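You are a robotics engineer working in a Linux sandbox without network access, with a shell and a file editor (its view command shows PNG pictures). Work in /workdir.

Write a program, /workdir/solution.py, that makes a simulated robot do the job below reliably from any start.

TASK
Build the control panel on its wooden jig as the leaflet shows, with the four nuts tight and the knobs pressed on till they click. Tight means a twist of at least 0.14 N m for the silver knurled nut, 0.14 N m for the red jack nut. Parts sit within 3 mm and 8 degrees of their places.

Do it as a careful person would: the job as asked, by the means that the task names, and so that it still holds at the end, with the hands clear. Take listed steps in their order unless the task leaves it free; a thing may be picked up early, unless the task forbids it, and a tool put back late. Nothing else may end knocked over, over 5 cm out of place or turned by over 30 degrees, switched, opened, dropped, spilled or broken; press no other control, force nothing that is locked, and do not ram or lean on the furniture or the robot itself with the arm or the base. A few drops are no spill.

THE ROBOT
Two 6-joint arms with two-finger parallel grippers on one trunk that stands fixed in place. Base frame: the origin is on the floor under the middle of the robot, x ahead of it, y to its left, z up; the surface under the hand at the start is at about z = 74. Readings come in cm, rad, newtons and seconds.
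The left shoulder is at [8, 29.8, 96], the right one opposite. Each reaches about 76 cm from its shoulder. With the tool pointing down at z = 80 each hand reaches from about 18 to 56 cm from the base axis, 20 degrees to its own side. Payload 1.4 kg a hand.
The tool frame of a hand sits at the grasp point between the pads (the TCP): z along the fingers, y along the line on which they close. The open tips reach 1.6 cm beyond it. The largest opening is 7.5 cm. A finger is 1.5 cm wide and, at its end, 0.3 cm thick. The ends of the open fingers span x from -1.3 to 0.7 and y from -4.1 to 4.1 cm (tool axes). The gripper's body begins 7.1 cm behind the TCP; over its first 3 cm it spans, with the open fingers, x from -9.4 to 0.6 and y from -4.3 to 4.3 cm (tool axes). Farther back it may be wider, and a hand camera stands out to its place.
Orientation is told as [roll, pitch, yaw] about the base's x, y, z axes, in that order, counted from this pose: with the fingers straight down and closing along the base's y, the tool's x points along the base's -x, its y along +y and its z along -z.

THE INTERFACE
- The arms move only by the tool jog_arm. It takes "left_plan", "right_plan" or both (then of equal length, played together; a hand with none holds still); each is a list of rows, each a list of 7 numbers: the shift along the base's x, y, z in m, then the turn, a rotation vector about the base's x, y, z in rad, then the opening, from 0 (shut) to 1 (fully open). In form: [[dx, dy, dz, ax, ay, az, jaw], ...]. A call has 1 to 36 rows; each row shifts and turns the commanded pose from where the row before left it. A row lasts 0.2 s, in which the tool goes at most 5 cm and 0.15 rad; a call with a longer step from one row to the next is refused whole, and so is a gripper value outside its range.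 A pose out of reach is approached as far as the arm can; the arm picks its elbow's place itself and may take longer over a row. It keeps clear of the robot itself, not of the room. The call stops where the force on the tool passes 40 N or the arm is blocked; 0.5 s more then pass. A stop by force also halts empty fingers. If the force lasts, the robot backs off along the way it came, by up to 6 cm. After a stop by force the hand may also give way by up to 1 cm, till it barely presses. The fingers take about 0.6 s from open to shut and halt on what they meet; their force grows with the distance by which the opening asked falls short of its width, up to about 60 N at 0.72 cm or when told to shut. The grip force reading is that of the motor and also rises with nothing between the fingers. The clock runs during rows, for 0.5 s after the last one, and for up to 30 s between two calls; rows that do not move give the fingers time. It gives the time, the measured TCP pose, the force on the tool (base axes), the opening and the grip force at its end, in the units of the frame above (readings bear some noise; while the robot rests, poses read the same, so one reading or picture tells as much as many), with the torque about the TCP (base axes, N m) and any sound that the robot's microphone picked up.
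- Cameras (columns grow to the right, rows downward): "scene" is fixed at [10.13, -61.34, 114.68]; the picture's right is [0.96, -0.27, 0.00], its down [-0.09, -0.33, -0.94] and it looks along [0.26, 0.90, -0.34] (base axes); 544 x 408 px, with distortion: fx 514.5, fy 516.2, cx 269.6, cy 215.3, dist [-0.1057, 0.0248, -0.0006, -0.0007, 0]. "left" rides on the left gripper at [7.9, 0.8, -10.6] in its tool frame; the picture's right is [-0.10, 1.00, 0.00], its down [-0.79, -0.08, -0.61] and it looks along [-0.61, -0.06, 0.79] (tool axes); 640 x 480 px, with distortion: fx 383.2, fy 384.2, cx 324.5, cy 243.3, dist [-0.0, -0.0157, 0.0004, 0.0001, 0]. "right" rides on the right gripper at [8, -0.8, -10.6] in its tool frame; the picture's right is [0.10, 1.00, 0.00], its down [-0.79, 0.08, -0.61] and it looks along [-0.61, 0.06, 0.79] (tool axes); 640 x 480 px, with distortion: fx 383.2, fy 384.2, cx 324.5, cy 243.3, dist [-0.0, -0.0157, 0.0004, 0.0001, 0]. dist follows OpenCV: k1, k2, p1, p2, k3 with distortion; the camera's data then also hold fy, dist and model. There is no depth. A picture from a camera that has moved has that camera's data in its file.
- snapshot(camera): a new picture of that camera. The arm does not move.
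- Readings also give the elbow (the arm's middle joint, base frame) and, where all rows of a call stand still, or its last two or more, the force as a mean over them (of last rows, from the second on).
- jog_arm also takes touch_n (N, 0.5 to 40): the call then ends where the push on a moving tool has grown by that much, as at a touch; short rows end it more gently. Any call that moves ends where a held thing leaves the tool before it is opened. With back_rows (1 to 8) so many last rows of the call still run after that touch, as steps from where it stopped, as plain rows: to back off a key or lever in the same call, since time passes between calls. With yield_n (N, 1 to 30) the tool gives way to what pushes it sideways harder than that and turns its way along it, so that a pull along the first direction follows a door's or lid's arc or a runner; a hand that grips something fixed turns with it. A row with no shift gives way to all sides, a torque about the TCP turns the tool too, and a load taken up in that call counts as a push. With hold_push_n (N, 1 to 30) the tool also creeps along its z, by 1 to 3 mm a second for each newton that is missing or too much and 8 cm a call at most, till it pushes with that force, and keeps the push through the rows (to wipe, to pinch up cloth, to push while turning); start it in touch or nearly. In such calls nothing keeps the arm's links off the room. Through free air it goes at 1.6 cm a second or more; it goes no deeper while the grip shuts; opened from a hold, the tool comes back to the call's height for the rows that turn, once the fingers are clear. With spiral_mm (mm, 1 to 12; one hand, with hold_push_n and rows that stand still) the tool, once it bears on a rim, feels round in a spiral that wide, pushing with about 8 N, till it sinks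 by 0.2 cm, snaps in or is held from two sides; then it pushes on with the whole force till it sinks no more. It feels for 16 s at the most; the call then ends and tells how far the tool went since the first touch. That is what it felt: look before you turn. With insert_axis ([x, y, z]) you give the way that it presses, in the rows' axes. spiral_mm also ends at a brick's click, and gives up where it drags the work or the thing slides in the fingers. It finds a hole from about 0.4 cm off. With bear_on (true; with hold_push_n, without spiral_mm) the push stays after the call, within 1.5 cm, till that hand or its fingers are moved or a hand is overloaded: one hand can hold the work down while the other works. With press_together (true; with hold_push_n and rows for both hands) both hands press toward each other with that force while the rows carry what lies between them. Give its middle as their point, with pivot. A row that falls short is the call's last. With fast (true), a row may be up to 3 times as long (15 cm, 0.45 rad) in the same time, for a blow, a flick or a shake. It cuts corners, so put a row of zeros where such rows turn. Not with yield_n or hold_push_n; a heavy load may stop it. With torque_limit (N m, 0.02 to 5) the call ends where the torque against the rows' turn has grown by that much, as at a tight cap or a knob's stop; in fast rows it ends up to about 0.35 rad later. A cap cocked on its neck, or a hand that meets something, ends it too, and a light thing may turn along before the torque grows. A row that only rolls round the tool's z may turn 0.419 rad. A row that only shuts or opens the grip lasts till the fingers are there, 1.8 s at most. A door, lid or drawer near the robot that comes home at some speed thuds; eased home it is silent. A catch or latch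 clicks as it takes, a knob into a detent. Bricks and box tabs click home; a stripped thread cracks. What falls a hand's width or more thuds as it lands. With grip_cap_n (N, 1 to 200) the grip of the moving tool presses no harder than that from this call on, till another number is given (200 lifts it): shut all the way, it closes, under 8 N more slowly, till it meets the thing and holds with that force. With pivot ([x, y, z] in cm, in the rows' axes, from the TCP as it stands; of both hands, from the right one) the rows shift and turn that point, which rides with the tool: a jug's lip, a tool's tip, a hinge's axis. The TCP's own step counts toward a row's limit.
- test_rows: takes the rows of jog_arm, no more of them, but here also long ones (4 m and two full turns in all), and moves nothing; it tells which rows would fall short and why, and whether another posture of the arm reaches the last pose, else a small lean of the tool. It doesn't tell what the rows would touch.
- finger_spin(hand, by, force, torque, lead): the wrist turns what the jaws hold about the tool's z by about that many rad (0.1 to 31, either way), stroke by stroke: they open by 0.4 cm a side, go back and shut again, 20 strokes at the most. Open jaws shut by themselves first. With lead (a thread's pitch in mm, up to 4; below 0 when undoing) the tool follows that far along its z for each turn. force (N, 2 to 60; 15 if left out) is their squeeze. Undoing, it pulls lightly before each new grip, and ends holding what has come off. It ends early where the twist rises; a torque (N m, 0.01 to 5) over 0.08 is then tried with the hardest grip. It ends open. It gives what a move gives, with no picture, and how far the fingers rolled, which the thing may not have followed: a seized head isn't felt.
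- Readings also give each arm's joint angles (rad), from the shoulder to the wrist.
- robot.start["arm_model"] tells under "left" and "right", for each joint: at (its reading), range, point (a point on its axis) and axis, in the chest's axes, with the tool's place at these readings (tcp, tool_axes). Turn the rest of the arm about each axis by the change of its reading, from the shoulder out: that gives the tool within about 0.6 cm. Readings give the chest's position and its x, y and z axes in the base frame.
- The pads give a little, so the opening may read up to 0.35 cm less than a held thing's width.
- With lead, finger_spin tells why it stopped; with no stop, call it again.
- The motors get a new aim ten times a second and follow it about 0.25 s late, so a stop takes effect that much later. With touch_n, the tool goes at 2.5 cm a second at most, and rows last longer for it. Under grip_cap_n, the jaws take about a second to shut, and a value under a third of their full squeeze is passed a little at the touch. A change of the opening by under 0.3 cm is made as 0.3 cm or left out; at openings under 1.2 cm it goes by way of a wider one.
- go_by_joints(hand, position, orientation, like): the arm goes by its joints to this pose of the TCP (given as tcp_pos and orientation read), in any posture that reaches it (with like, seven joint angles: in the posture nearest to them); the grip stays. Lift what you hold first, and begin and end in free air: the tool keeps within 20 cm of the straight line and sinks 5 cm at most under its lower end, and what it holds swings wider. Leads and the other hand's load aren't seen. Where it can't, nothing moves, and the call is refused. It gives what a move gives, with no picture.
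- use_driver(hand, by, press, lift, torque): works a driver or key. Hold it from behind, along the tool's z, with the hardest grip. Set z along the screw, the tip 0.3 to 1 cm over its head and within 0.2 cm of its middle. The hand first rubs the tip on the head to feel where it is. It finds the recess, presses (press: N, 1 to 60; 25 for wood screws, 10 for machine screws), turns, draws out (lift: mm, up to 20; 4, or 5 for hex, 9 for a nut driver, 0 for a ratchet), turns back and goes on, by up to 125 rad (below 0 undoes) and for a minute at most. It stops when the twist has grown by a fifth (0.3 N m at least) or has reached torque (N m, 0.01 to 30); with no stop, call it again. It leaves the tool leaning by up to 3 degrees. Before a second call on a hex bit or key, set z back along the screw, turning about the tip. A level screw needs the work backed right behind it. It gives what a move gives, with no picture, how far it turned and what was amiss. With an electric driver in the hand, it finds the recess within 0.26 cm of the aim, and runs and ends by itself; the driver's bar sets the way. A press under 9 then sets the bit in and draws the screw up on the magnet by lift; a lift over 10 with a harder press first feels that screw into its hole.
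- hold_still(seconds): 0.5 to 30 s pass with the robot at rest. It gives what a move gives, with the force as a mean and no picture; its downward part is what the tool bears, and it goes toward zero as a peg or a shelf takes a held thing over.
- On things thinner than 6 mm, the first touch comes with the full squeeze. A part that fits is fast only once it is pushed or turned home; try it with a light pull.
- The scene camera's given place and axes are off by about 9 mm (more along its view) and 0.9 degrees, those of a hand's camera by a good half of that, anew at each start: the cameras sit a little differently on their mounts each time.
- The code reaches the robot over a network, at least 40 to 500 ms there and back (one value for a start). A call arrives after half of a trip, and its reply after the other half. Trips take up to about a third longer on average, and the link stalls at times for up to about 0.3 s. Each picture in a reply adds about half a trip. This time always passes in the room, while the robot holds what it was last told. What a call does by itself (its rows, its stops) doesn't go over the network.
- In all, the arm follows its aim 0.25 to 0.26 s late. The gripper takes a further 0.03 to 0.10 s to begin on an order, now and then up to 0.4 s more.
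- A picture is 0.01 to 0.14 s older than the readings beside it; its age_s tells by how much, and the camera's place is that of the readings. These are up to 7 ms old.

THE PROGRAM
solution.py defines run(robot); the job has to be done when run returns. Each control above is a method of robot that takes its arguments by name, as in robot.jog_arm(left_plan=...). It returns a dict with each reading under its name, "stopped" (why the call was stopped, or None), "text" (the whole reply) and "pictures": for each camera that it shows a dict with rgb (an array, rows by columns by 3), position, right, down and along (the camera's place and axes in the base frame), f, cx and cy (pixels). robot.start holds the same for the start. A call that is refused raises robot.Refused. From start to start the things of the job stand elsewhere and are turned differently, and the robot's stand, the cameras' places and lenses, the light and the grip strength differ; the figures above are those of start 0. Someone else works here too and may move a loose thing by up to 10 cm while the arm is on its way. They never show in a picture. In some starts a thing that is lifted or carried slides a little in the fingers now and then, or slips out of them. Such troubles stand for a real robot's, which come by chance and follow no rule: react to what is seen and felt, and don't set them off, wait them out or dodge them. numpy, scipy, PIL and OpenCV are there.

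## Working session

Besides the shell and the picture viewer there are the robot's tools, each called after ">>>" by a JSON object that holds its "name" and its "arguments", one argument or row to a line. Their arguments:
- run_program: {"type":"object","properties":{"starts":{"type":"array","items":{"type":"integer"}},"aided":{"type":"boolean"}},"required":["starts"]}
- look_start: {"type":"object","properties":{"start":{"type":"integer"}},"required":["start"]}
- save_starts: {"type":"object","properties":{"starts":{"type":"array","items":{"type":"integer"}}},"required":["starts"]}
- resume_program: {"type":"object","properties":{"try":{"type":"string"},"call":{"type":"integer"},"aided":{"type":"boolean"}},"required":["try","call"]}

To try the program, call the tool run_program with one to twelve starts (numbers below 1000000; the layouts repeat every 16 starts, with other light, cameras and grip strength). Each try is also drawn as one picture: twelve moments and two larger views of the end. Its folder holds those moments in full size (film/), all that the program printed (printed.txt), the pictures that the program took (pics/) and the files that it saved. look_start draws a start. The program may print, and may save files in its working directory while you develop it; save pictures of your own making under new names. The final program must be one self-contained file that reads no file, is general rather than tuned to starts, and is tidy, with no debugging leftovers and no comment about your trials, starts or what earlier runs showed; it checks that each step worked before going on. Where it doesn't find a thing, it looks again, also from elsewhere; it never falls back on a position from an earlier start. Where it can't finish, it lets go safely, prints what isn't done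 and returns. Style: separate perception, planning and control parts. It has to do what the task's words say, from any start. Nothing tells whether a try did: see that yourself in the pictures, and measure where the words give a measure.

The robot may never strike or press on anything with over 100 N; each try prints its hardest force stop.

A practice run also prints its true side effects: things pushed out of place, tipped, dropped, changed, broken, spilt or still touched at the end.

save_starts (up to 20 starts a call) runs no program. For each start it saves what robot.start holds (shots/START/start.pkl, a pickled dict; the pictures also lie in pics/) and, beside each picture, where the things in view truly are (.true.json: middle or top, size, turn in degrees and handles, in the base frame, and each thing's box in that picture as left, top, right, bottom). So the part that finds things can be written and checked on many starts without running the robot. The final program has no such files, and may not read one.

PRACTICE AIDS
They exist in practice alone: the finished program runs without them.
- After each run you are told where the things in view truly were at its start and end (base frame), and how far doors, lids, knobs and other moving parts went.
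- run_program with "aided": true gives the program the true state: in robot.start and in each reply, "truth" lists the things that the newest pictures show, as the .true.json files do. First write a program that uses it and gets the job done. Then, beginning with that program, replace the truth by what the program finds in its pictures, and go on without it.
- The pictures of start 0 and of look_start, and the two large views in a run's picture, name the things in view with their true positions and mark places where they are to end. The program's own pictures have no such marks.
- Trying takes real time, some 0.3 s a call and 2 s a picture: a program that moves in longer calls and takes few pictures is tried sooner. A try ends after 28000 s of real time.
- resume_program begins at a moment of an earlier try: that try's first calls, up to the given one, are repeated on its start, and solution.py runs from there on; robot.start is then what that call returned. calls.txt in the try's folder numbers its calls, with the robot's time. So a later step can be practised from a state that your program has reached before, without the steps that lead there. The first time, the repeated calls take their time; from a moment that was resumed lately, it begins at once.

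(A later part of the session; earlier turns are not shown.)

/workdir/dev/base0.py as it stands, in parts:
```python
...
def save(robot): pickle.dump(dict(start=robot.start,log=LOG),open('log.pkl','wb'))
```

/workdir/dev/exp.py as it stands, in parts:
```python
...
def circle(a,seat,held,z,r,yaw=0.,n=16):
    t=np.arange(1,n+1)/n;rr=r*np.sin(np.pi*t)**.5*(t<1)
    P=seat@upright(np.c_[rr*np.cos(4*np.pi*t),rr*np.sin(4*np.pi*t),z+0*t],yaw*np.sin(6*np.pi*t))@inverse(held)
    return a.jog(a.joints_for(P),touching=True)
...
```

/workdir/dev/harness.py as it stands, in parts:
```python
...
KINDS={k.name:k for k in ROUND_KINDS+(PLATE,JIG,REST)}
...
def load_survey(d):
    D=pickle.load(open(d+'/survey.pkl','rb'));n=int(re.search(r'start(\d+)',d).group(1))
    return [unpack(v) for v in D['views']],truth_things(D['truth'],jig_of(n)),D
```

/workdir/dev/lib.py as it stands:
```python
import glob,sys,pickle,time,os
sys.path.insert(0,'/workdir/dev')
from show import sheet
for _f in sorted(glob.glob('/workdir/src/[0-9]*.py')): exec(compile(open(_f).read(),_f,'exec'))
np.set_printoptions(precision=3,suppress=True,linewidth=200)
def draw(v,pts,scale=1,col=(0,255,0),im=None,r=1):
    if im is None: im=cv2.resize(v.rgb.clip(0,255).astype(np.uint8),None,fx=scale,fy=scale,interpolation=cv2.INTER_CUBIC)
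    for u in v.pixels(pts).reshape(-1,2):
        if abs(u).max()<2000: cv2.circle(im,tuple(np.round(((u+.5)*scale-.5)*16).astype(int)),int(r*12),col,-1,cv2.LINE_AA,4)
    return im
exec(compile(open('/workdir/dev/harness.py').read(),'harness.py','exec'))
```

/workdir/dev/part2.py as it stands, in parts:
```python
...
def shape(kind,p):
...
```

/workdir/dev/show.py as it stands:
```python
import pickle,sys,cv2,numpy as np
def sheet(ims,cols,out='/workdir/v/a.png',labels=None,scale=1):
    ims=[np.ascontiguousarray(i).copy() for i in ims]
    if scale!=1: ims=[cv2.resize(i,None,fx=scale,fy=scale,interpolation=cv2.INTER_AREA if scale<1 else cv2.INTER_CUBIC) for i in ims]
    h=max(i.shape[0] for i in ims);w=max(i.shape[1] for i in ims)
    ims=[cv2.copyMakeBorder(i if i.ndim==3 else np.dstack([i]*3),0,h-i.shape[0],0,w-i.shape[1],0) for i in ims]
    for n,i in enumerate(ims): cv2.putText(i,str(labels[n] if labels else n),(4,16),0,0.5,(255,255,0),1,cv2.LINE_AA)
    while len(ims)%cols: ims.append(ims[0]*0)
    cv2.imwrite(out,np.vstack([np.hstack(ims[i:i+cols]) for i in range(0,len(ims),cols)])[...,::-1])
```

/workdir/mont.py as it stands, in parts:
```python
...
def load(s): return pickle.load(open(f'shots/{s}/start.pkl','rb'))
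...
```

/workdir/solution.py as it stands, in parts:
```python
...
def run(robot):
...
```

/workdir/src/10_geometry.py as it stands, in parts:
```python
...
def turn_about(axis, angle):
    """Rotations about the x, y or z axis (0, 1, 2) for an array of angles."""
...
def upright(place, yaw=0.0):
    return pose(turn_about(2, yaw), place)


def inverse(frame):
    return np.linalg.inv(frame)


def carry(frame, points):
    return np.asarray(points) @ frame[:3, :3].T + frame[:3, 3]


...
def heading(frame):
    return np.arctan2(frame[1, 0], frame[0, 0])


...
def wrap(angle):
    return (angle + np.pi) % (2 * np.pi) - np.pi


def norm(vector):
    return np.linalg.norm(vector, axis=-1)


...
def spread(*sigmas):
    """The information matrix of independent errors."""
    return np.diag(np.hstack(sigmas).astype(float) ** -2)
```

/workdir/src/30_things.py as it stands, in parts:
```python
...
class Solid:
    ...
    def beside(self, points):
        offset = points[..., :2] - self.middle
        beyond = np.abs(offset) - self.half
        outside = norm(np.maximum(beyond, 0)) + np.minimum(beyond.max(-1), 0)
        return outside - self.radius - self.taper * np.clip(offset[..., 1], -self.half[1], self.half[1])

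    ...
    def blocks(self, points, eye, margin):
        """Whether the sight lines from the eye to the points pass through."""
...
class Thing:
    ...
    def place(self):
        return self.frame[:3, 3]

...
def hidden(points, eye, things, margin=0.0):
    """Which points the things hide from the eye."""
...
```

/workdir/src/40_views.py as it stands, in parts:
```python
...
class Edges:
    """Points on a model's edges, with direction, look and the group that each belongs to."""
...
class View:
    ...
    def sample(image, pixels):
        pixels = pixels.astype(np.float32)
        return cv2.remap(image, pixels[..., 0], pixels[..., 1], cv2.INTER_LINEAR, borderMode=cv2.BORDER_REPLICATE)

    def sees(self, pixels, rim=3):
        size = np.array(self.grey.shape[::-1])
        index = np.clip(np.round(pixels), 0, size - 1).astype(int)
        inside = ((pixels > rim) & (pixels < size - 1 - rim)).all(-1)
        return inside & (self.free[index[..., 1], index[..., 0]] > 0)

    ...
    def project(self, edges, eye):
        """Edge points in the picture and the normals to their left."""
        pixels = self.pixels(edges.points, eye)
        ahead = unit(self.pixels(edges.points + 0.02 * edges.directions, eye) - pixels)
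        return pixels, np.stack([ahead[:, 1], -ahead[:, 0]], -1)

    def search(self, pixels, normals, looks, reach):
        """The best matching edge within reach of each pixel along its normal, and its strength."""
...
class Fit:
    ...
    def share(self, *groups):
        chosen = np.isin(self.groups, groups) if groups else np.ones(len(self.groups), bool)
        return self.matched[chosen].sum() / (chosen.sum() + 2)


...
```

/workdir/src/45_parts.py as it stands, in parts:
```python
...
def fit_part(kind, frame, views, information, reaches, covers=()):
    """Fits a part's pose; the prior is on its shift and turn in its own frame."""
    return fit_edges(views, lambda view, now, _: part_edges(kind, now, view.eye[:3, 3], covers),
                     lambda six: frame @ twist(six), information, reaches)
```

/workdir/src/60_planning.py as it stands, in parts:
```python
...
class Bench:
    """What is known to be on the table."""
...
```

>>> {"name": "run_program", "arguments": {
  "starts": [0,17,9,10,12,14,31,27,19],
  "aided": true
}}

```text
start 0: the program ran to its end; ended at 221 s after 82 calls; force stops 0; side effects: none; picture: runs/017_start0/film.png
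truly, at the start (base frame, cm): large volume potentiometer middle [27.7, 30.6, 75.8], turned -83.0 degrees; large volume potentiometer middle [32.5, 23.9, 75.8], turned -105.0 degrees; blue tone potentiometer middle [38.5, 29.6, 75.8], turned 72.0 degrees; black jack socket middle [41.3, 18.3, 75.0], turned 94.0 degrees; tapered control panel middle [25.3, 2.1, 74.8], turned -86.0 degrees; silver knurled nut middle [44.9, 7.7, 74.4], turned -10.0 degrees; silver knurled nut middle [32.4, -7.6, 74.4], turned -179.0 degrees; silver knurled nut middle [19.3, -3.0, 74.4], turned 29.0 degrees; red jack nut middle [42.7, -10.7, 74.4], turned -179.0 degrees; black skirted knob middle [44.6, 12.7, 74.9], turned 166.0 degrees; black skirted knob middle [23.5, 23.9, 74.9], turned -32.0 degrees; black skirted knob middle [47.7, 26.2, 74.9], turned -9.0 degrees; steel pole piece middle [27.0, -18.0, 75.8], turned -90.0 degrees; steel pole piece middle [31.0, -18.0, 75.8], turned -90.0 degrees; steel pole piece middle [35.0, -18.0, 75.8], turned -90.0 degrees; steel pole piece middle [39.0, -18.0, 75.8], turned -90.0 degrees
truly, at the end (base frame, cm): large volume potentiometer middle [27.7, 30.6, 75.8], turned -83.0 degrees; large volume potentiometer middle [32.5, 23.9, 75.8], turned -105.0 degrees; blue tone potentiometer middle [38.5, 29.6, 75.8], turned 72.0 degrees; black jack socket middle [41.3, 18.3, 75.0], turned 94.0 degrees; tapered control panel middle [25.3, 2.1, 74.8], turned -86.0 degrees; silver knurled nut middle [44.9, 7.7, 74.4], turned -10.0 degrees; silver knurled nut middle [32.4, -7.6, 74.4], turned -179.0 degrees; silver knurled nut middle [19.3, -3.0, 74.4], turned 29.0 degrees; red jack nut middle [42.7, -10.7, 74.4], turned -179.0 degrees; black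 skirted knob middle [44.6, 12.7, 74.9], turned 166.0 degrees; black skirted knob middle [23.5, 23.9, 74.9], turned -32.0 degrees; black skirted knob middle [47.7, 26.2, 74.9], turned -9.0 degrees; green pickup base middle [21.3, -35.5, 76.2], turned -90.0 degrees; grey bar magnet middle [27.5, -51.5, 74.4], turned -90.0 degrees; grey bar magnet middle [22.5, -51.5, 74.4], turned -90.0 degrees; wound coil middle [34.0, -52.0, 74.7], turned -90.0 degrees
l1:114 l1:9 l1:1 l1:1 l1:1 l1:2 l1:1 l1:1 l1:1 r1:120 r1:4 r1:4 r1:1 r1:1 r1:1 r1:0 r1:1 r1:1 | r0:0 r1:1 r1:1 r1:0 r0:0 r0:0 l1:1 l1:1 l1:1 l0:0 l1:1 l1:1 12 82 3.9 [31.5  9.8] [32.6 10.7]

start 17: the program ran to its end; ended at 196 s after 77 calls; force stops 0; side effects: none; picture: runs/017_start17/film.png
truly, at the start (base frame, cm): large volume potentiometer middle [28.6, 19.2, 75.8], turned -40.0 degrees; large volume potentiometer middle [47.6, 23.7, 75.8], turned 153.0 degrees; blue tone potentiometer middle [45.4, 4.2, 75.8], turned 82.0 degrees; black jack socket middle [48.5, 17.4, 75.0], turned 115.0 degrees; tapered control panel middle [27.1, 2.8, 75.1], turned -91.0 degrees; silver knurled nut middle [38.4, -9.8, 74.4], turned -130.0 degrees; silver knurled nut middle [43.5, -10.1, 74.4], turned 166.0 degrees; silver knurled nut middle [49.4, -16.5, 74.4], turned 10.0 degrees; red jack nut middle [52.6, 2.3, 74.4], turned 45.0 degrees; black skirted knob middle [47.2, -2.0, 74.9], turned 159.0 degrees; black skirted knob middle [41.2, 22.4, 74.9], turned -114.0 degrees; black skirted knob middle [50.1, 10.8, 74.9], turned 34.0 degrees; steel pole piece middle [32.0, -23.0, 75.8], turned -90.0 degrees; steel pole piece middle [36.0, -23.0, 75.8], turned -90.0 degrees; steel pole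 piece middle [40.0, -23.0, 75.8], turned -90.0 degrees; steel pole piece middle [32.0, -27.0, 75.8], turned -90.0 degrees
truly, at the end (base frame, cm): large volume potentiometer middle [28.6, 19.2, 75.8], turned -40.0 degrees; large volume potentiometer middle [47.6, 23.7, 75.8], turned 153.0 degrees; blue tone potentiometer middle [45.4, 4.2, 75.8], turned 82.0 degrees; black jack socket middle [48.5, 17.4, 75.0], turned 115.0 degrees; tapered control panel middle [27.1, 2.8, 75.1], turned -91.0 degrees; silver knurled nut middle [38.4, -9.8, 74.4], turned -130.0 degrees; silver knurled nut middle [43.5, -10.1, 74.4], turned 166.0 degrees; silver knurled nut middle [49.4, -16.5, 74.4], turned 10.0 degrees; red jack nut middle [52.6, 2.3, 74.4], turned 45.0 degrees; black skirted knob middle [47.2, -2.0, 74.9], turned 159.0 degrees; black skirted knob middle [41.2, 22.4, 74.9], turned -114.0 degrees; black skirted knob middle [50.1, 10.8, 74.9], turned 34.0 degrees; green pickup base middle [26.3, -40.5, 76.2], turned -90.0 degrees; steel pole piece middle [32.0, -27.0, 75.8], turned -90.0 degrees; steel pole piece middle [36.0, -27.0, 75.8], turned -90.0 degrees; grey bar magnet middle [27.5, -56.5, 74.4], turned -90.0 degrees
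l1:50 l1:7 l1:3 l1:2 l1:2 l1:1 l1:1 l1:1 l1:1 r1:62 r1:3 r1:2 r1:1 r1:2 r1:1 r1:1 r1:1 r1:0 | r0:0 r1:2 r0:0 r1:1 r1:1 r1:1 l1:2 l1:1 l1:2 l0:0 l1:1 l1:1 12 77 4.1 [37.6  4.9] [37.7  3.9]

start 9: the program ran to its end; ended at 194 s after 77 calls; force stops 0; side effects: none; picture: runs/017_start9/film.png
truly, at the start (base frame, cm): large volume potentiometer middle [50.8, -2.0, 75.8], turned -89.0 degrees; large volume potentiometer middle [40.4, 12.7, 75.8], turned 138.0 degrees; blue tone potentiometer middle [28.2, 14.3, 75.8], turned 147.0 degrees; black jack socket middle [45.5, 9.3, 75.0], turned -20.0 degrees; tapered control panel middle [27.2, -1.5, 75.1], turned -92.0 degrees; silver knurled nut middle [38.9, -20.2, 74.4], turned 52.0 degrees; silver knurled nut middle [22.3, -25.6, 74.4], turned 153.0 degrees; silver knurled nut middle [44.0, -1.5, 74.4], turned -7.0 degrees; red jack nut middle [34.1, -16.5, 74.4], turned -115.0 degrees; black skirted knob middle [52.8, 4.8, 74.9], turned 130.0 degrees; black skirted knob middle [45.2, -25.7, 74.9], turned -68.0 degrees; black skirted knob middle [44.2, -17.2, 74.9], turned -105.0 degrees; short spreader middle [41.0, 40.8, 76.4], turned 0.0 degrees; wide neck block middle [45.0, 51.0, 77.6], turned -90.0 degrees; steel pole piece middle [32.0, -33.0, 75.8], turned -90.0 degrees; steel pole piece middle [36.0, -33.0, 75.8], turned -90.0 degrees
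truly, at the end (base frame, cm): large volume potentiometer middle [50.8, -2.0, 75.8], turned -89.0 degrees; large volume potentiometer middle [40.4, 12.7, 75.8], turned 138.0 degrees; blue tone potentiometer middle [28.2, 14.3, 75.8], turned 147.0 degrees; black jack socket middle [45.5, 9.3, 75.0], turned -20.0 degrees; tapered control panel middle [27.2, -1.5, 75.1], turned -92.0 degrees; silver knurled nut middle [38.9, -20.2, 74.4], turned 52.0 degrees; silver knurled nut middle [22.3, -25.6, 74.4], turned 153.0 degrees; silver knurled nut middle [44.0, -1.5, 74.4], turned -7.0 degrees; red jack nut middle [34.1, -16.5, 74.4], turned -115.0 degrees; black skirted knob middle [45.2, -25.7, 74.9], turned -68.0 degrees; black skirted knob middle [44.2, -17.2, 74.9], turned -105.0 degrees; steel pole piece middle [32.0, -37.0, 75.8], turned -90.0 degrees; green pickup base middle [26.3, -50.5, 76.2], turned -90.0 degrees; steel pole piece middle [32.0, -33.0, 75.8], turned -90.0 degrees; steel pole piece middle [36.0, -37.0, 75.8], turned -90.0 degrees; steel pole piece middle [36.0, -33.0, 75.8], turned -90.0 degrees
l1:58 l1:3 l1:3 l1:1 l1:1 l1:1 l1:1 l1:1 l1:1 r1:56 r1:2 r1:3 r1:0 r1:1 r1:1 r1:1 r1:1 r1:1 | r1:2 r1:1 r1:1 r1:2 r1:1 r1:1 r1:1 r1:0 r1:2 l1:2 l1:2 l1:1 12 77 4.1 [37.  -5.5] [38.5 -4.6]

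start 10: the program ran to its end; ended at 188 s after 78 calls; force stops 0; side effects: none; picture: runs/017_start10/film.png
truly, at the start (base frame, cm): large volume potentiometer middle [44.6, 15.1, 75.8], turned -34.0 degrees; large volume potentiometer middle [55.8, 25.8, 75.8], turned 110.0 degrees; blue tone potentiometer middle [53.2, 17.9, 75.8], turned -6.0 degrees; black jack socket middle [41.8, 25.0, 75.0], turned 50.0 degrees; tapered control panel middle [27.0, 10.0, 75.1], turned -90.0 degrees; silver knurled nut middle [43.4, -3.0, 74.4], turned 57.0 degrees; silver knurled nut middle [43.9, 6.5, 74.4], turned -2.0 degrees; silver knurled nut middle [28.2, -6.7, 74.4], turned -105.0 degrees; red jack nut middle [22.6, 24.0, 74.4], turned -167.0 degrees; black skirted knob middle [23.8, -2.3, 74.9], turned -163.0 degrees; black skirted knob middle [41.8, -8.2, 74.9], turned 113.0 degrees; black skirted knob middle [50.0, -10.7, 74.9], turned 132.0 degrees; green pickup base middle [26.3, -35.5, 76.2], turned -90.0 degrees; grey bar magnet middle [27.5, -51.5, 74.4], turned -90.0 degrees; grey bar magnet middle [32.5, -51.5, 74.4], turned -90.0 degrees; wound coil middle [39.0, -52.0, 74.7], turned -90.0 degrees
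truly, at the end (base frame, cm): large volume potentiometer middle [44.6, 15.1, 75.8], turned -34.0 degrees; large volume potentiometer middle [55.8, 25.8, 75.8], turned 110.0 degrees; blue tone potentiometer middle [53.2, 17.9, 75.8], turned -6.0 degrees; black jack socket middle [41.8, 25.0, 75.0], turned 50.0 degrees; tapered control panel middle [27.0, 10.0, 75.1], turned -90.0 degrees; silver knurled nut middle [43.4, -3.0, 74.4], turned 57.0 degrees; silver knurled nut middle [43.9, 6.5, 74.4], turned -2.0 degrees; silver knurled nut middle [28.2, -6.7, 74.4], turned -105.0 degrees; red jack nut middle [22.6, 24.0, 74.4], turned -167.0 degrees; black skirted knob middle [23.8, -2.3, 74.9], turned -163.0 degrees; black skirted knob middle [41.8, -8.2, 74.9], turned 113.0 degrees; black skirted knob middle [50.0, -10.7, 74.9], turned 132.0 degrees; green pickup base middle [26.3, -35.5, 76.2], turned -90.0 degrees; grey bar magnet middle [27.5, -51.5, 74.4], turned -90.0 degrees; grey bar magnet middle [32.5, -51.5, 74.4], turned -90.0 degrees; wound coil middle [39.0, -52.0, 74.7], turned -90.0 degrees
l1:104 l1:8 l1:1 l1:1 l1:1 l1:1 l1:1 l1:1 l1:1 r1:98 r1:4 r1:3 r1:3 r1:0 r1:1 r1:1 r1:1 r1:1 | r1:2 r1:1 r1:1 r1:1 r1:1 l1:2 l1:2 l1:1 l1:1 l1:1 l1:1 l1:1 12 78 3.9 [38.1  9.9] [38.9  9.4]

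start 12: the program ran to its end; ended at 174 s after 77 calls; force stops 0; side effects: none; picture: runs/017_start12/film.png
truly, at the start (base frame, cm): large volume potentiometer middle [32.9, 25.6, 75.8], turned 37.0 degrees; large volume potentiometer middle [29.6, -7.9, 75.8], turned -144.0 degrees; blue tone potentiometer middle [52.8, 24.6, 75.8], turned -151.0 degrees; black jack socket middle [43.1, 28.9, 75.0], turned -117.0 degrees; tapered control panel middle [26.5, 11.6, 75.1], turned -93.0 degrees; silver knurled nut middle [46.8, 6.1, 74.4], turned 118.0 degrees; silver knurled nut middle [32.1, 11.9, 74.4], turned -133.0 degrees; silver knurled nut middle [40.6, -9.8, 74.4], turned -107.0 degrees; red jack nut middle [44.2, 17.4, 74.4], turned -18.0 degrees; black skirted knob middle [37.9, -5.1, 74.9], turned 154.0 degrees; black skirted knob middle [27.1, 27.7, 74.9], turned 20.0 degrees; steel pole piece middle [32.0, -18.0, 75.8], turned -90.0 degrees; steel pole piece middle [36.0, -18.0, 75.8], turned -90.0 degrees; steel pole piece middle [40.0, -18.0, 75.8], turned -90.0 degrees; steel pole piece middle [32.0, -22.0, 75.8], turned -90.0 degrees; steel pole piece middle [36.0, -22.0, 75.8], turned -90.0 degrees
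truly, at the end (base frame, cm): large volume potentiometer middle [32.9, 25.6, 75.8], turned 37.0 degrees; large volume potentiometer middle [29.6, -7.9, 75.8], turned -144.0 degrees; blue tone potentiometer middle [52.8, 24.6, 75.8], turned -151.0 degrees; black jack socket middle [43.1, 28.9, 75.0], turned -117.0 degrees; tapered control panel middle [26.5, 11.6, 75.1], turned -93.0 degrees; silver knurled nut middle [46.8, 6.1, 74.4], turned 118.0 degrees; silver knurled nut middle [32.1, 11.9, 74.4], turned -133.0 degrees; silver knurled nut middle [40.6, -9.8, 74.4], turned -107.0 degrees; red jack nut middle [44.2, 17.4, 74.4], turned -18.0 degrees; black skirted knob middle [50.7, 13.1, 74.9], turned 83.0 degrees; black skirted knob middle [37.9, -5.1, 74.9], turned 154.0 degrees; black skirted knob middle [27.1, 27.7, 74.9], turned 20.0 degrees; green pickup base middle [26.3, -35.5, 76.2], turned -90.0 degrees; grey bar magnet middle [27.5, -51.5, 74.4], turned -90.0 degrees; grey bar magnet middle [32.5, -51.5, 74.4], turned -90.0 degrees; wound coil middle [39.0, -52.0, 74.7], turned -90.0 degrees
l1:98 l1:2 l1:3 l1:1 l1:1 l1:1 l1:1 l1:0 l1:1 r1:110 r1:4 r1:2 r1:2 r1:1 r1:1 r1:1 r1:1 r1:1 | r1:3 r1:2 r1:1 r1:1 r1:1 l1:2 l1:1 l1:0 l1:1 l0:0 l1:1 l1:1 12 77 4.0 [37.4  9.8] [37.1  9.9]

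start 14: the program ran to its end; ended at 174 s after 78 calls; force stops 0; side effects: none; picture: runs/017_start14/film.png
truly, at the start (base frame, cm): large volume potentiometer middle [46.2, -12.0, 75.8], turned -165.0 degrees; large volume potentiometer middle [46.5, 13.7, 75.8], turned -71.0 degrees; blue tone potentiometer middle [59.0, 12.2, 75.8], turned 49.0 degrees; black jack socket middle [46.3, 20.8, 75.0], turned 140.0 degrees; tapered control panel middle [38.7, 1.9, 75.1], turned -89.0 degrees; silver knurled nut middle [52.9, 7.5, 74.4], turned 141.0 degrees; silver knurled nut middle [30.6, 14.0, 74.4], turned -124.0 degrees; silver knurled nut middle [45.5, -22.4, 74.4], turned 152.0 degrees; red jack nut middle [38.9, -20.9, 74.4], turned 152.0 degrees; black skirted knob middle [59.6, -15.3, 74.9], turned 85.0 degrees; black skirted knob middle [50.9, -18.3, 74.9], turned -12.0 degrees; black skirted knob middle [40.1, 15.2, 74.9], turned -40.0 degrees; green pickup base middle [36.3, -45.5, 76.2], turned -90.0 degrees; grey bar magnet middle [37.5, -61.5, 74.4], turned -90.0 degrees; steel pole piece middle [42.0, -32.0, 75.8], turned -90.0 degrees; grey bar magnet middle [42.5, -61.5, 74.4], turned -90.0 degrees
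truly, at the end (base frame, cm): large volume potentiometer middle [46.2, -12.0, 75.8], turned -165.0 degrees; large volume potentiometer middle [46.5, 13.7, 75.8], turned -71.0 degrees; blue tone potentiometer middle [59.0, 12.2, 75.8], turned 49.0 degrees; black jack socket middle [46.3, 20.8, 75.0], turned 140.0 degrees; tapered control panel middle [38.7, 1.9, 75.1], turned -89.0 degrees; silver knurled nut middle [52.9, 7.5, 74.4], turned 141.0 degrees; silver knurled nut middle [30.6, 14.0, 74.4], turned -124.0 degrees; silver knurled nut middle [45.5, -22.4, 74.4], turned 152.0 degrees; red jack nut middle [38.9, -20.9, 74.4], turned 152.0 degrees; black skirted knob middle [59.6, -15.3, 74.9], turned 85.0 degrees; black skirted knob middle [50.9, -18.3, 74.9], turned -12.0 degrees; black skirted knob middle [40.1, 15.2, 74.9], turned -40.0 degrees; green pickup base middle [36.3, -45.5, 76.2], turned -90.0 degrees; steel pole piece middle [42.0, -32.0, 75.8], turned -90.0 degrees; steel pole piece middle [42.0, -28.0, 75.8], turned -90.0 degrees; steel pole piece middle [46.0, -32.0, 75.8], turned -90.0 degrees
l1:82 l1:6 l1:2 l1:3 l1:1 l1:1 l1:0 l1:1 l1:0 r1:83 r0:0 r1:3 r1:3 r1:1 r1:3 r1:1 r1:1 r1:1 | r0:0 r1:2 r0:0 r1:1 r1:1 r1:1 l1:1 l1:1 l1:1 l1:0 l1:1 l1:1 12 78 3.5 [47.1 -0.6] [48.8  0.5]

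start 31: the program ran to its end; ended at 187 s after 79 calls; force stops 0; side effects: none; picture: runs/017_start31/film.png
truly, at the start (base frame, cm): large volume potentiometer middle [26.6, 16.2, 75.8], turned 27.0 degrees; large volume potentiometer middle [34.8, 18.0, 75.8], turned -22.0 degrees; blue tone potentiometer middle [18.9, 24.6, 75.8], turned 140.0 degrees; black jack socket middle [45.4, 13.2, 75.0], turned 140.0 degrees; tapered control panel middle [18.9, 11.7, 74.9], turned -80.0 degrees; silver knurled nut middle [35.0, -13.1, 74.4], turned -174.0 degrees; silver knurled nut middle [27.3, 0.0, 74.4], turned 28.0 degrees; silver knurled nut middle [27.1, 9.8, 74.4], turned 132.0 degrees; red jack nut middle [39.9, 9.7, 74.4], turned 133.0 degrees; black skirted knob middle [44.0, -10.5, 74.9], turned -76.0 degrees; black skirted knob middle [41.7, -3.7, 74.9], turned 47.0 degrees; black skirted knob middle [32.1, -7.7, 74.9], turned -84.0 degrees; steel pole piece middle [27.0, -23.0, 75.8], turned -90.0 degrees; steel pole piece middle [31.0, -23.0, 75.8], turned -90.0 degrees; steel pole piece middle [35.0, -23.0, 75.8], turned -90.0 degrees; steel pole piece middle [27.0, -27.0, 75.8], turned -90.0 degrees
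truly, at the end (base frame, cm): large volume potentiometer middle [26.6, 16.2, 75.8], turned 27.0 degrees; large volume potentiometer middle [34.8, 18.0, 75.8], turned -22.0 degrees; blue tone potentiometer middle [18.9, 24.6, 75.8], turned 140.0 degrees; black jack socket middle [45.4, 13.2, 75.0], turned 140.0 degrees; tapered control panel middle [18.9, 11.7, 74.9], turned -80.0 degrees; silver knurled nut middle [35.0, -13.1, 74.4], turned -174.0 degrees; silver knurled nut middle [27.3, 0.0, 74.4], turned 28.0 degrees; silver knurled nut middle [27.1, 9.8, 74.4], turned 132.0 degrees; red jack nut middle [39.9, 9.7, 74.4], turned 133.0 degrees; black skirted knob middle [44.0, -10.5, 74.9], turned -76.0 degrees; black skirted knob middle [41.7, -3.7, 74.9], turned 47.0 degrees; black skirted knob middle [32.1, -7.7, 74.9], turned -84.0 degrees; green pickup base middle [21.3, -40.5, 76.2], turned -90.0 degrees; steel pole piece middle [27.0, -27.0, 75.8], turned -90.0 degrees; steel pole piece middle [31.0, -27.0, 75.8], turned -90.0 degrees; grey bar magnet middle [27.5, -56.5, 74.4], turned -90.0 degrees
l1:81 l1:4 l1:3 l1:2 l1:1 l1:1 l1:1 l1:0 l1:1 r1:82 r1:3 r1:4 r1:1 r1:1 r1:1 r1:1 r1:1 r1:1 | r1:4 r1:2 r0:0 r1:1 r1:0 r0:0 r0:0 l1:1 l1:1 l0:0 l1:1 l1:1 12 79 4.1 [32.   4.4] [33.6  5.3]

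start 27: the program ran to its end; ended at 170 s after 78 calls; force stops 0; side effects: none; picture: runs/017_start27/film.png
truly, at the start (base frame, cm): large volume potentiometer middle [45.3, 1.7, 75.8], turned -101.0 degrees; large volume potentiometer middle [27.7, 5.2, 75.8], turned 166.0 degrees; blue tone potentiometer middle [35.4, 2.3, 75.8], turned 124.0 degrees; black jack socket middle [37.2, 7.7, 75.0], turned -98.0 degrees; tapered control panel middle [24.6, -10.2, 75.1], turned -94.0 degrees; silver knurled nut middle [42.2, -22.6, 74.4], turned -146.0 degrees; silver knurled nut middle [41.5, -12.4, 74.4], turned -39.0 degrees; red jack nut middle [25.5, -16.9, 74.4], turned 146.0 degrees; black skirted knob middle [34.3, -28.6, 74.9], turned 142.0 degrees; black skirted knob middle [24.0, -24.6, 74.9], turned -109.0 degrees; black skirted knob middle [44.1, -32.5, 74.9], turned -117.0 degrees; steel pole piece middle [35.0, -38.0, 75.8], turned -90.0 degrees; steel pole piece middle [31.0, -38.0, 75.8], turned -90.0 degrees; steel pole piece middle [39.0, -38.0, 75.8], turned -90.0 degrees; steel pole piece middle [27.0, -38.0, 75.8], turned -90.0 degrees; steel pole piece middle [35.0, -42.0, 75.8], turned -90.0 degrees
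truly, at the end (base frame, cm): large volume potentiometer middle [45.3, 1.7, 75.8], turned -101.0 degrees; large volume potentiometer middle [27.7, 5.2, 75.8], turned 166.0 degrees; blue tone potentiometer middle [35.4, 2.3, 75.8], turned 124.0 degrees; black jack socket middle [37.2, 7.7, 75.0], turned -98.0 degrees; tapered control panel middle [24.6, -10.2, 75.1], turned -94.0 degrees; silver knurled nut middle [42.2, -22.6, 74.4], turned -146.0 degrees; silver knurled nut middle [41.5, -12.4, 74.4], turned -39.0 degrees; red jack nut middle [25.5, -16.9, 74.4], turned 146.0 degrees; black skirted knob middle [34.3, -28.6, 74.9], turned 142.0 degrees; black skirted knob middle [24.0, -24.6, 74.9], turned -109.0 degrees; black skirted knob middle [44.1, -32.5, 74.9], turned -117.0 degrees; steel pole piece middle [27.0, -42.0, 75.8], turned -90.0 degrees; steel pole piece middle [27.0, -38.0, 75.8], turned -90.0 degrees; steel pole piece middle [31.0, -42.0, 75.8], turned -90.0 degrees; steel pole piece middle [31.0, -38.0, 75.8], turned -90.0 degrees; steel pole piece middle [35.0, -42.0, 75.8], turned -90.0 degrees
l1:122 l1:3 l1:4 l1:3 l1:1 l1:1 l1:1 l1:1 l1:1 r1:123 r1:2 r1:2 r1:1 r1:1 r1:1 r1:0 r1:1 r1:1 | r1:2 r1:1 r0:0 r1:1 r1:1 r0:0 r1:1 r1:1 r1:1 r0:0 l1:1 l1:1 12 78 4.0 [ 32.5 -10.5] [33.5 -9.6]

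start 19: the program ran to its end; ended at 171 s after 76 calls; force stops 0; side effects: none; picture: runs/017_start19/film.png
truly, at the start (base frame, cm): large volume potentiometer middle [52.7, 6.1, 75.8], turned 16.0 degrees; large volume potentiometer middle [33.6, 7.1, 75.8], turned -55.0 degrees; blue tone potentiometer middle [58.9, -7.8, 75.8], turned 53.0 degrees; black jack socket middle [47.4, -23.5, 75.0], turned -172.0 degrees; tapered control panel middle [35.9, -14.7, 74.7], turned -85.0 degrees; silver knurled nut middle [28.7, 0.8, 74.4], turned -7.0 degrees; silver knurled nut middle [27.8, -22.6, 74.4], turned 11.0 degrees; silver knurled nut middle [52.3, -6.4, 74.4], turned -44.0 degrees; red jack nut middle [33.8, -1.7, 74.4], turned -20.0 degrees; black skirted knob middle [51.3, -1.2, 74.9], turned -22.0 degrees; black skirted knob middle [28.1, -27.9, 74.9], turned -126.0 degrees; black skirted knob middle [47.7, -30.2, 74.9], turned -158.0 degrees; steel pole piece middle [37.0, -38.0, 75.8], turned -90.0 degrees; steel pole piece middle [41.0, -38.0, 75.8], turned -90.0 degrees; steel pole piece middle [37.0, -42.0, 75.8], turned -90.0 degrees; steel pole piece middle [45.0, -38.0, 75.8], turned -90.0 degrees
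truly, at the end (base frame, cm): large volume potentiometer middle [52.7, 6.1, 75.8], turned 16.0 degrees; large volume potentiometer middle [33.6, 7.1, 75.8], turned -55.0 degrees; blue tone potentiometer middle [58.9, -7.8, 75.8], turned 53.0 degrees; black jack socket middle [47.4, -23.5, 75.0], turned -172.0 degrees; tapered control panel middle [35.9, -14.7, 74.7], turned -85.0 degrees; silver knurled nut middle [28.7, 0.8, 74.4], turned -7.0 degrees; silver knurled nut middle [27.8, -22.6, 74.4], turned 11.0 degrees; silver knurled nut middle [52.3, -6.4, 74.4], turned -44.0 degrees; red jack nut middle [33.8, -1.7, 74.4], turned -20.0 degrees; black skirted knob middle [51.3, -1.2, 74.9], turned -22.0 degrees; black skirted knob middle [28.1, -27.9, 74.9], turned -126.0 degrees; black skirted knob middle [47.7, -30.2, 74.9], turned -158.0 degrees; steel pole piece middle [37.0, -42.0, 75.8], turned -90.0 degrees; steel pole piece middle [37.0, -38.0, 75.8], turned -90.0 degrees; steel pole piece middle [41.0, -42.0, 75.8], turned -90.0 degrees; steel pole piece middle [41.0, -38.0, 75.8], turned -90.0 degrees
l1:106 l1:7 l1:8 l1:2 l1:1 l1:1 l1:0 l1:0 l1:1 r1:94 r1:17 r1:3 r1:1 r1:1 r1:4 r1:1 r1:1 r1:0 | r1:2 r1:1 r0:0 r0:0 r1:1 r1:1 r1:2 r1:2 r0:0 r0:0 l1:1 l1:2 12 76 3.6 [ 42.3 -11.8] [ 41.5 -10.1]
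```

```bash
cd /workdir; cat > src/50_search.py <<'E'
# ======================================================================================
# Perception: searching the table
# ======================================================================================

CELL = 0.1
GROUND = np.stack(np.meshgrid(np.arange(-21, 21, CELL), np.arange(-28, 28, CELL), [0], indexing="ij"), -1)[:, :, 0]
SIGNATURES = {VOLUME: ((1.2, 1.4, 0.7), (0.435, 2.0, 0.3)), JACK: ((0.99, 1.4, 0.5), (0.465, 2.0, 0.25), (0.272, 2.0, 0.25)),
              SILVER_NUT: ((0.85, 0.8, 0.55), (0.467, 0.8, 0.45)), RED_NUT: ((1.05, 0.8, 0.55), (0.467, 0.8, 0.45)),
              KNOB: ((1.346, 0.05, 0.45), (0.711, 2.0, 0.55))}  # rings: radius, height, weight


class Overhead:
    """A view seen from straight above, level by level, as the way its edges run."""

    def __init__(self, view):
        self.view, self.levels = view, {}
        self.image = np.log(cv2.GaussianBlur(view.rgb, (0, 0), 0.6) + 25)

    def level(self, height):
        """Cosine and sine of twice the edges' direction, faded out where there is no edge."""
        if height not in self.levels:
            pixels = self.view.pixels(GROUND + [0, 0, TABLE + height])
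            image, seen = self.view.sample(self.image, pixels), self.view.sees(pixels)
            dy, dx = cv2.Sobel(image, -1, 1, 0), cv2.Sobel(image, -1, 0, 1)
            scale = seen / ((dx * dx + dy * dy).sum(-1) + 0.5)
            self.levels[height] = [(part.sum(-1) * scale).astype(np.float32) for part in (dx * dx - dy * dy, 2 * dx * dy)]
        return self.levels[height]

    def ring(self, radius, height):
        """For each cell, how clearly a ring shows around it, from -1 to 1."""
        span = int(radius / CELL) + 3
        x, y = np.mgrid[-span:span + 1, -span:span + 1] * CELL
        band, angle = np.exp(-0.5 * ((np.hypot(x, y) - radius) / 0.05) ** 2), 2 * np.arctan2(y, x)
        return sum(cv2.filter2D(part, -1, (band * wave / band.sum()).astype(np.float32))
                   for part, wave in zip(self.level(height), (np.cos(angle), np.sin(angle))))


def clearness(view, points, covers, around=1.0):
    """How well the view shows things at these places, from 0 to 1."""
    eye = view.eye[:3, 3]
    seen = np.mean([view.sees(view.pixels(points + around * np.array(side))) for side in
                    ((1, 0, 0), (-1, 0, 0), (0, 1, 0), (0, -1, 0))], 0) ** 3
    away = norm(eye - points)
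    steep = np.clip((eye[2] - points[:, 2]) / away, 0, 1)
    return seen * ~hidden(points, eye, covers, 0.2) * steep ** 3 * np.minimum(26 / away, 1) ** 2


def fused(views, maps, covers, height):
    """The mean of the views' maps, each counted by how well it shows the place."""
    coarse = GROUND[2::5, 2::5] + [0, 0, TABLE + height]
    weights = [cv2.resize(clearness(view, coarse.reshape(-1, 3), covers).reshape(coarse.shape[:2]),
                          GROUND.shape[1::-1]) for view in views]
    slop = np.ones((3, 3), np.uint8)
    return [sum(weight * cv2.dilate(one, slop) for weight, one in zip(weights, column)) / (sum(weights) + 0.15)
            for column in zip(*maps)]


def peaks(score, least, apart):
    """Cells at which the score is highest, best first."""
    score = score.copy()
    while score.max() > least:
        cell = np.unravel_index(score.argmax(), score.shape)
        yield cell
        cv2.circle(score, (int(cell[1]), int(cell[0])), int(apart / CELL), 0, -1)


E
cat > dev/d1.py <<'E'
from lib import *
ims=[];fixed=Bench().fixed[:2]
for d in sorted(glob.glob('/workdir/runs/01[347]*')):
    if not os.path.exists(d+'/survey.pkl'): continue
    V,T,D=load_survey(d);t0=time.time();cov=fixed+[Thing(SHELF,D['stand'][0])]
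    M=[]
    for v in V:
        o=Overhead(v);M.append([sum(w*o.ring(r,h) for r,h,w in sig) for sig in SIGNATURES.values()]+[o.ring(.51,h) for h in (.2,.7,1.2)])
    F=np.array(fused(V,M,cov,.8));np.save(d+'/F.npy',F.astype(np.float16));S=F[:5].max(0);out=[];K=list(SIGNATURES);got=set()
    for c in peaks(S,.22,1.3):
        p=GROUND[c];t=min([t for t in T if t.kind is not PLATE],key=lambda t:norm(t.place[:2]-p[:2]));e=norm(t.place[:2]-p[:2]);k=K[F[:5,c[0],c[1]].argmax()]
        if e<.6: got.add(id(t));out.append(f"{t.kind.name[0]}{'' if k is t.kind or (k is VOLUME and t.kind is TONE) else '!'+k.name[0]}{S[c]*100:.0f}")
        else: out.append(f"[{k.name[0]}{S[c]*100:.0f} {p[0]:.0f},{p[1]:.0f}]")
    print(d[-11:],f'{time.time()-t0:.1f}s',' '.join(out),'MISS',[t.kind.name for t in T if id(t) not in got and t.kind is not PLATE])
E
cd dev; python d1.py
```

```text
013_start13 5.6s s87 s79 s78 r78 k75 k75 v70 v59 k56 t45 [s40 -12,-1] j40 [s38 -12,4] [s37 -11,8] [s36 -12,-5] [s35 16,-15] [r29 6,0] [r28 16,7] [v27 14,-16] [r24 -8,-27] [s23 -21,22] MISS []
013_start15 5.4s s91 s91 r88 s85 k78 k77 k76 j72 v68 v65 [s31 -13,0] [r28 1,12] [j26 -14,8] [r26 -7,-27] [r25 13,9] [s23 -14,5] MISS ['tone potentiometer']
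014_start11 5.4s s90 s87 k78 k75 k72 j72 v64 v58 t58 [j41 -15,15] [s41 -8,6] [s39 -9,-2] [s39 -8,2] [s35 -9,-7] [r27 3,18] r26 [s25 7,-27] [r24 11,12] [k24 -2,-28] [s23 3,13] [k23 2,-28] [s22 -5,17] MISS ['silver nut']
014_start13 5.2s s87 s84 s82 r77 k76 k75 v70 k61 v60 t46 j44 [s41 16,-15] [s40 -12,-1] [s39 -12,4] [s37 -11,8] [s34 -12,-5] [r29 6,0] [v28 14,-16] [r26 16,7] [r24 -7,-27] MISS []
/014_start2 5.3s s88 s84 r84 s82 k75 k72 k72 j72 v67 v63 t60 [s41 -11,7] [s40 -11,-7] [s39 -11,2] [s39 -11,-2] [s26 6,20] [s25 13,10] [r24 6,7] [r23 -3,15] MISS []
/014_start3 5.4s s86 r86 s85 s79 k77 k71 k70 j66 v62 v58 t44 [s35 -7,-11] [s35 -8,2] [s35 -7,-2] [s35 -7,-7] [r27 -10,16] [r25 4,-12] [s25 9,15] [s24 9,10] [s24 -10,-3] [s23 -11,3] [k23 6,-20] [k23 -2,-28] [k22 2,-28] [k22 8,-28] MISS []
/014_start4 5.4s s90 s86 s80 r79 k78 k77 k76 j76 v63 t59 v43 [s41 -11,7] [s39 -11,2] [s39 -11,-2] [s37 -11,-7] [r28 16,3] [s27 10,13] [k23 2,-28] [r23 -8,-27] MISS []
/014_start5 5.5s s90 s79 k79 k75 s68 v67 v66 r65 k65 j63 t57 [s42 -9,-9] [s40 -11,-6] [r36 -6,-13] [j32 -14,-3] [s26 -9,13] [r25 -7,-27] [s25 -2,18] [s24 -11,-0] [s24 16,13] [s23 -11,3] MISS []
/014_start6 5.5s s84 s83 r75 k75 j73 k72 v69 s65 k59 v46 [s41 -11,-2] [s41 -11,2] [s39 -11,7] [s36 -11,-7] t36 [s26 1,13] [r25 11,-5] [r25 -12,22] [v24 -14,22] [r22 -8,-27] MISS []
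/014_start7 5.7s s88 r79 s78 k77 k76 k71 s69 v61 j58 t51 v42 [r33 -6,-8] [s32 -6,-4] [s30 -6,0] [s28 -6,5] [k26 -2,-28] [k24 2,-28] [s24 16,11] [s24 4,15] [r23 -4,12] [r23 15,18] [s23 -11,3] [s23 -11,-0] [k23 7,-28] MISS []
/014_start8 5.7s s89 r83 s81 k79 s78 k75 k74 j67 v63 v48 t48 [s38 -14,-11] [s35 -14,-6] [r31 -15,-2] [s31 -16,2] [s27 1,15] v27 [r24 -7,-27] [s24 -9,8] [k22 -6,-28] [s22 -11,3] MISS []
/017_start0 5.6s s89 s87 s84 k79 k77 k77 v73 v70 r68 j64 t55 [s39 -8,-1] [s38 -8,-6] [s38 -7,-14] [s38 -8,-10] [v28 -15,21] [s28 9,8] [s28 -2,14] [s23 7,19] [s23 -11,0] [k23 2,-28] MISS []
017_start10 5.6s s91 s88 s85 k79 k77 r74 k68 j68 v63 t46 [s40 -11,7] [s39 -11,-7] [s39 -11,2] [s38 -11,-2] v34 [s28 6,4] [r25 15,7] [s23 5,14] [r23 -7,-27] MISS []
017_start12 5.4s s89 r87 s86 s75 k74 k74 v70 k70 j69 v66 t57 [s39 -11,8] [s39 -12,-1] [s35 -11,4] [s31 -12,-5] [r28 4,19] [r26 14,16] [r25 -7,-27] [v25 -12,-6] [r22 -9,-17] MISS []
017_start14 5.5s k78 s75 j67 k67 r65 s63 v63 k61 v61 t54 s48 [s43 13,-15] [s41 -9,9] [s39 -9,-0] [s29 -9,4] [s28 -3,13] [s26 -1,22] [r25 -3,-11] [v24 -9,-6] [r24 -8,-27] [j23 4,9] [v23 10,-15] MISS []
017_start17 5.6s s89 s86 r83 k76 k76 k74 s73 v70 j69 v61 t55 [s41 -11,-9] [s37 -11,0] [r28 -11,13] [r26 -8,-27] [v25 14,-2] [r24 9,-1] [s24 11,13] [s23 3,10] [s23 10,20] [k23 -11,5] MISS []
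017_start19 5.3s s88 r86 s86 s81 k77 k69 j60 v60 k58 v56 [k40 6,-20] t38 [s35 -6,-11] [s35 -7,-7] [s35 -7,-2] [s34 -8,2] [r27 -10,16] [s25 9,15] [k25 -2,-28] [s25 -10,-3] [k24 2,-28] [s24 -11,3] [v22 -17,-19] MISS []
017_start27 5.5s s90 s87 s87 k78 k77 k76 j73 v64 t60 v57 [s42 -8,6] [s40 -8,2] [s38 -9,-2] [s37 -9,-7] [k33 -15,22] r29 [s25 7,-27] [k24 -2,-28] [r24 11,12] [r24 3,18] [k23 -6,-28] MISS []
017_start31 5.3s s89 r87 s86 s85 k78 k74 k74 v71 j70 v64 t48 [s40 -14,5] [s38 -15,13] [s33 -13,0] [r31 1,12] [s29 -15,9] [s26 -11,3] [r25 -7,-27] [r24 13,10] [s23 -11,-3] [v23 -16,21] [k23 2,-28] [r23 -11,5] [k22 -6,-28] [k22 -13,-1] MISS []
/017_start9 5.4s s87 s87 r82 k79 s77 k73 k72 j69 v64 v61 t54 [s40 -11,10] [s39 -11,6] [s39 -11,1] [s33 -11,-3] [r27 7,13] [k25 -6,-28] [r25 -7,-27] [s24 11,3] [k24 2,-28] [k22 -2,-28] MISS []
```

```bash
cd /workdir; cat >> src/50_search.py <<'E'
def tab_heading(kind, frame, views):
    """The heading at which the part's tab best explains the edges around it."""
    tab = FIXED_EDGES[kind][FIXED_EDGES[kind].groups == TAB_EDGE]
    yaws = np.radians(np.arange(0, 360, 5))
    turns = np.swapaxes(turn_about(2, yaws), 1, 2)
    points, directions = (tab.points @ turns).reshape(-1, 3), (tab.directions @ turns).reshape(-1, 3)
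    edges, total, count = Edges(points, directions, np.full(len(points), ANY_STEP), None), 0, 8
    for view in views:
        eye = inverse(frame) @ view.eye
        pixels, normals = view.project(edges, eye)
        seen = view.sees(pixels) & ~kind.solids[0].blocks(points, eye[:3, 3], 0.05)
        strength = np.minimum(view.search(pixels, normals, edges.looks, 2)[1], 70)
        total, count = total + (strength * seen).reshape(len(yaws), -1).sum(1), count + seen.reshape(len(yaws), -1).sum(1)
    return wrap(heading(frame) + yaws[np.argmax(total / count)])


def top_colour(kind, frame, view):
    """The colour of a part's broadest upper face."""
    radius, z = FACES[kind]
    points = arc((0, 0), radius, z=z)
    points = points[~hidden(points, carry(inverse(frame), view.eye[:3, 3]), [Thing(kind)], -0.02)]
    return np.median(view.sample(view.rgb, view.pixels(carry(frame, points))[None])[0], 0)


FACES = {VOLUME: (0.85, 1.4), TONE: (0.85, 1.4), JACK: (0.74, 1.4), SILVER_NUT: (0.66, 0.8), RED_NUT: (0.76, 0.8), KNOB: (0.85, 1.8)}
E
cat > dev/d2.py <<'E'
from lib import *
fixed=Bench().fixed[:2];rows=[];K=list(SIGNATURES)
for d in sorted(glob.glob('/workdir/runs/01[347]*')):
    if not os.path.exists(d+'/survey.pkl'): continue
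    V,T,D=load_survey(d);t0=time.time();cov=fixed+[Thing(SHELF,D['stand'][0])];F=np.load(d+'/F.npy').astype(np.float32);S=F[:5].max(0)
    pl=[t for t in T if t.kind is PLATE][0]
    for c in peaks(S,.2,1.3):
        p=GROUND[c]+[0,0,TABLE];t=min([t for t in T if t.kind is not PLATE],key=lambda t:norm(t.place[:2]-p[:2]));e=norm(t.place[:2]-p[:2])
        if e>.6 and pl.kind.solids[0].beside(carry(inverse(pl.frame),p))<-.5: continue
        W=np.array([clearness(v,p[None]+[0,0,.8],cov+[pl])[0] for v in V]);vs=[V[i] for i in np.argsort(-W)[:3] if W[i]>.3*W.max()]
        r=dict(d=d[-11:],truth=t.kind.name if e<.6 else None,score=F[:5,c[0],c[1]],p=p,share=[],col=[],W=np.sort(W)[::-1][:3],err=[],yaw=[])
        for k in K:
            fr=upright(p)
            if k.has_tab: fr=upright(p,tab_heading(k,fr,vs))
            fs=[fit_part(k,fr,[v],spread(.2,.2,.02,.003,.003,.08 if k.has_tab else .001),(4,3,2),cov+[pl]) for v in vs]
            r['share'].append([f.share() for f in fs]);r['col'].append([top_colour(k,f.frame,v) for f,v in zip(fs,vs)])
            r['err'].append([(f.frame[:2,3]-t.place[:2]) for f in fs]);r['yaw'].append([wrap(heading(f.frame)-heading(t.frame)) for f in fs])
        rows.append(r)
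pickle.dump(rows,open('rows.pkl','wb'))
E
cd dev; time python d2.py; cat > d3.py <<'E'
from lib import *
rows=pickle.load(open('rows.pkl','rb'));K=list(SIGNATURES)
for name in [k.name for k in ROUND_KINDS]+[None]:
    R=[r for r in rows if r['truth']==name];sh=np.array([[np.mean(s) for s in r['share']] for r in R])
    print(name,len(R),'share lo',np.percentile(sh,0,axis=0),'p10',np.percentile(sh,10,axis=0),'hi',sh.max(0))
    if name:
        i=K.index(KINDS[name] if KINDS[name] is not TONE else VOLUME);C=np.array([c for r in R for c in r['col'][i]])+10
        print('    r/g',np.percentile(C[:,0]/C[:,1],[0,5,50,95,100]),'b/r',np.percentile(C[:,2]/C[:,0],[0,5,50,95,100]),'g',np.percentile(C[:,1],[0,5,50,95,100]))
        E=np.array([e for r in R for e in r['err'][i]]);Y=np.abs(np.degrees([e for r in R for e in r['yaw'][i]]))
        print('    err',np.percentile(norm(E),[50,95,100]),'yaw',np.percentile(Y,[50,90,95,100]) if KINDS[name].has_tab else '')
        for r,s in zip(R,sh):
            if s.argmax()!=i or s[i]<.55: print('      ',r['d'],r['p'],s,np.array(r['share'][i]),r['W'])
    else:
        for r,s in zip(R,sh):
            if s.max()>.45: print('      ',r['d'],r['p'],s,r['score'])
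E
python d3.py
```

```text
volume potentiometer 41 share lo [0.576 0.334 0.138 0.228 0.196] p10 [0.784 0.412 0.201 0.279 0.281] hi [0.895 0.548 0.382 0.409 0.406]
    r/g [0.885 0.966 1.029 1.105 1.193] b/r [0.597 0.785 0.909 1.056 1.198] g [100.663 124.663 187.769 264.751 264.934]
    err [0.046 0.131 0.39 ] yaw [0.239 0.598 0.795 2.081]
tone potentiometer 19 share lo [0.83 0.38 0.2  0.27 0.25] p10 [0.839 0.417 0.205 0.292 0.303] hi [0.899 0.564 0.33  0.399 0.456]
    r/g [0.554 0.573 0.667 0.877 0.912] b/r [1.392 1.448 2.19  2.7   2.79 ] g [ 68.7    78.523 110.49  140.825 159.801]
    err [0.053 0.187 0.321] yaw [0.209 1.056 3.178 7.903]
jack socket 20 share lo [0.393 0.788 0.275 0.382 0.198] p10 [0.402 0.838 0.292 0.389 0.257] hi [0.576 0.918 0.415 0.761 0.352]
    r/g [0.993 0.998 1.064 1.126 1.165] b/r [0.776 0.799 0.884 0.963 0.978] g [ 34.562  40.285  70.906 123.753 145.715]
    err [0.06  0.165 0.313] yaw [0.305 0.645 0.949 8.307]
silver nut 59 share lo [0.096 0.147 0.765 0.237 0.105] p10 [0.12  0.166 0.799 0.261 0.166] hi [0.331 0.369 0.973 0.548 0.299]
    r/g [0.905 0.961 1.01  1.091 1.116] b/r [0.732 0.816 0.962 1.03  1.176] g [120.254 138.924 235.66  264.935 265.   ]
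    err [0.061 0.231 0.456] yaw 
red nut 20 share lo [nan nan nan nan nan] p10 [nan nan nan nan nan] hi [nan nan nan nan nan]
    r/g [1.564 1.637 2.293 3.243 3.565] b/r [0.214 0.246 0.382 0.557 0.582] g [ 42.795  48.422  91.041 149.352 167.844]
    err [0.058 0.267 0.371] yaw 
       014_start11 [-7.4 -7.  -2.5] [nan nan nan nan nan] [] [0. 0. 0.]
       017_start27 [-7.4 -7.  -2.5] [nan nan nan nan nan] [] [0. 0. 0.]
knob 60 share lo [0.175 0.149 0.123 0.195 0.631] p10 [0.201 0.206 0.201 0.252 0.807] hi [0.302 0.357 0.506 0.483 0.938]
    r/g [0.903 0.948 1.044 1.125 1.194] b/r [0.677 0.759 0.91  1.065 1.142] g [ 37.447  45.736  73.984 139.303 156.062]
    err [0.062 0.22  0.451] yaw 
None 221 share lo [nan nan nan nan nan] p10 [nan nan nan nan nan] hi [nan nan nan nan nan]
real	1m12.897s
user	1m12.903s
sys	0m0.136s
numpy/_core/fromnumeric.py:3860: RuntimeWarning: Mean of empty slice.
  return _methods._mean(a, axis=axis, dtype=dtype,
numpy/_core/_methods.py:144: RuntimeWarning: invalid value encountered in scalar divide
  ret = ret.dtype.type(ret / rcount)
```

```bash
cd /workdir/dev; cat > d3b.py <<'E'
from lib import *
rows=pickle.load(open('rows.pkl','rb'));K=list(SIGNATURES)
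R=[r for r in rows if r['truth']==RED_NUT.name and r['share'][0]];sh=np.array([[np.mean(s) for s in r['share']] for r in R]);print(sh.min(0),sh.max(0))
R=[r for r in rows if r['truth'] is None and r['share'][0]]
for r in R:
    s=np.array([np.mean(s) for s in r['share']])
    if s.max()>.45: print('      ',r['d'],r['p'],s.round(2),np.round(r['share'][s.argmax()],2),r['col'][s.argmax()][0].round())
E
python d3b.py | cut -c1-150 | sort -t'[' -k2 | head -60
```

```text
[0.15  0.212 0.269 0.872 0.291] [0.292 0.548 0.387 0.955 0.42 ]
```

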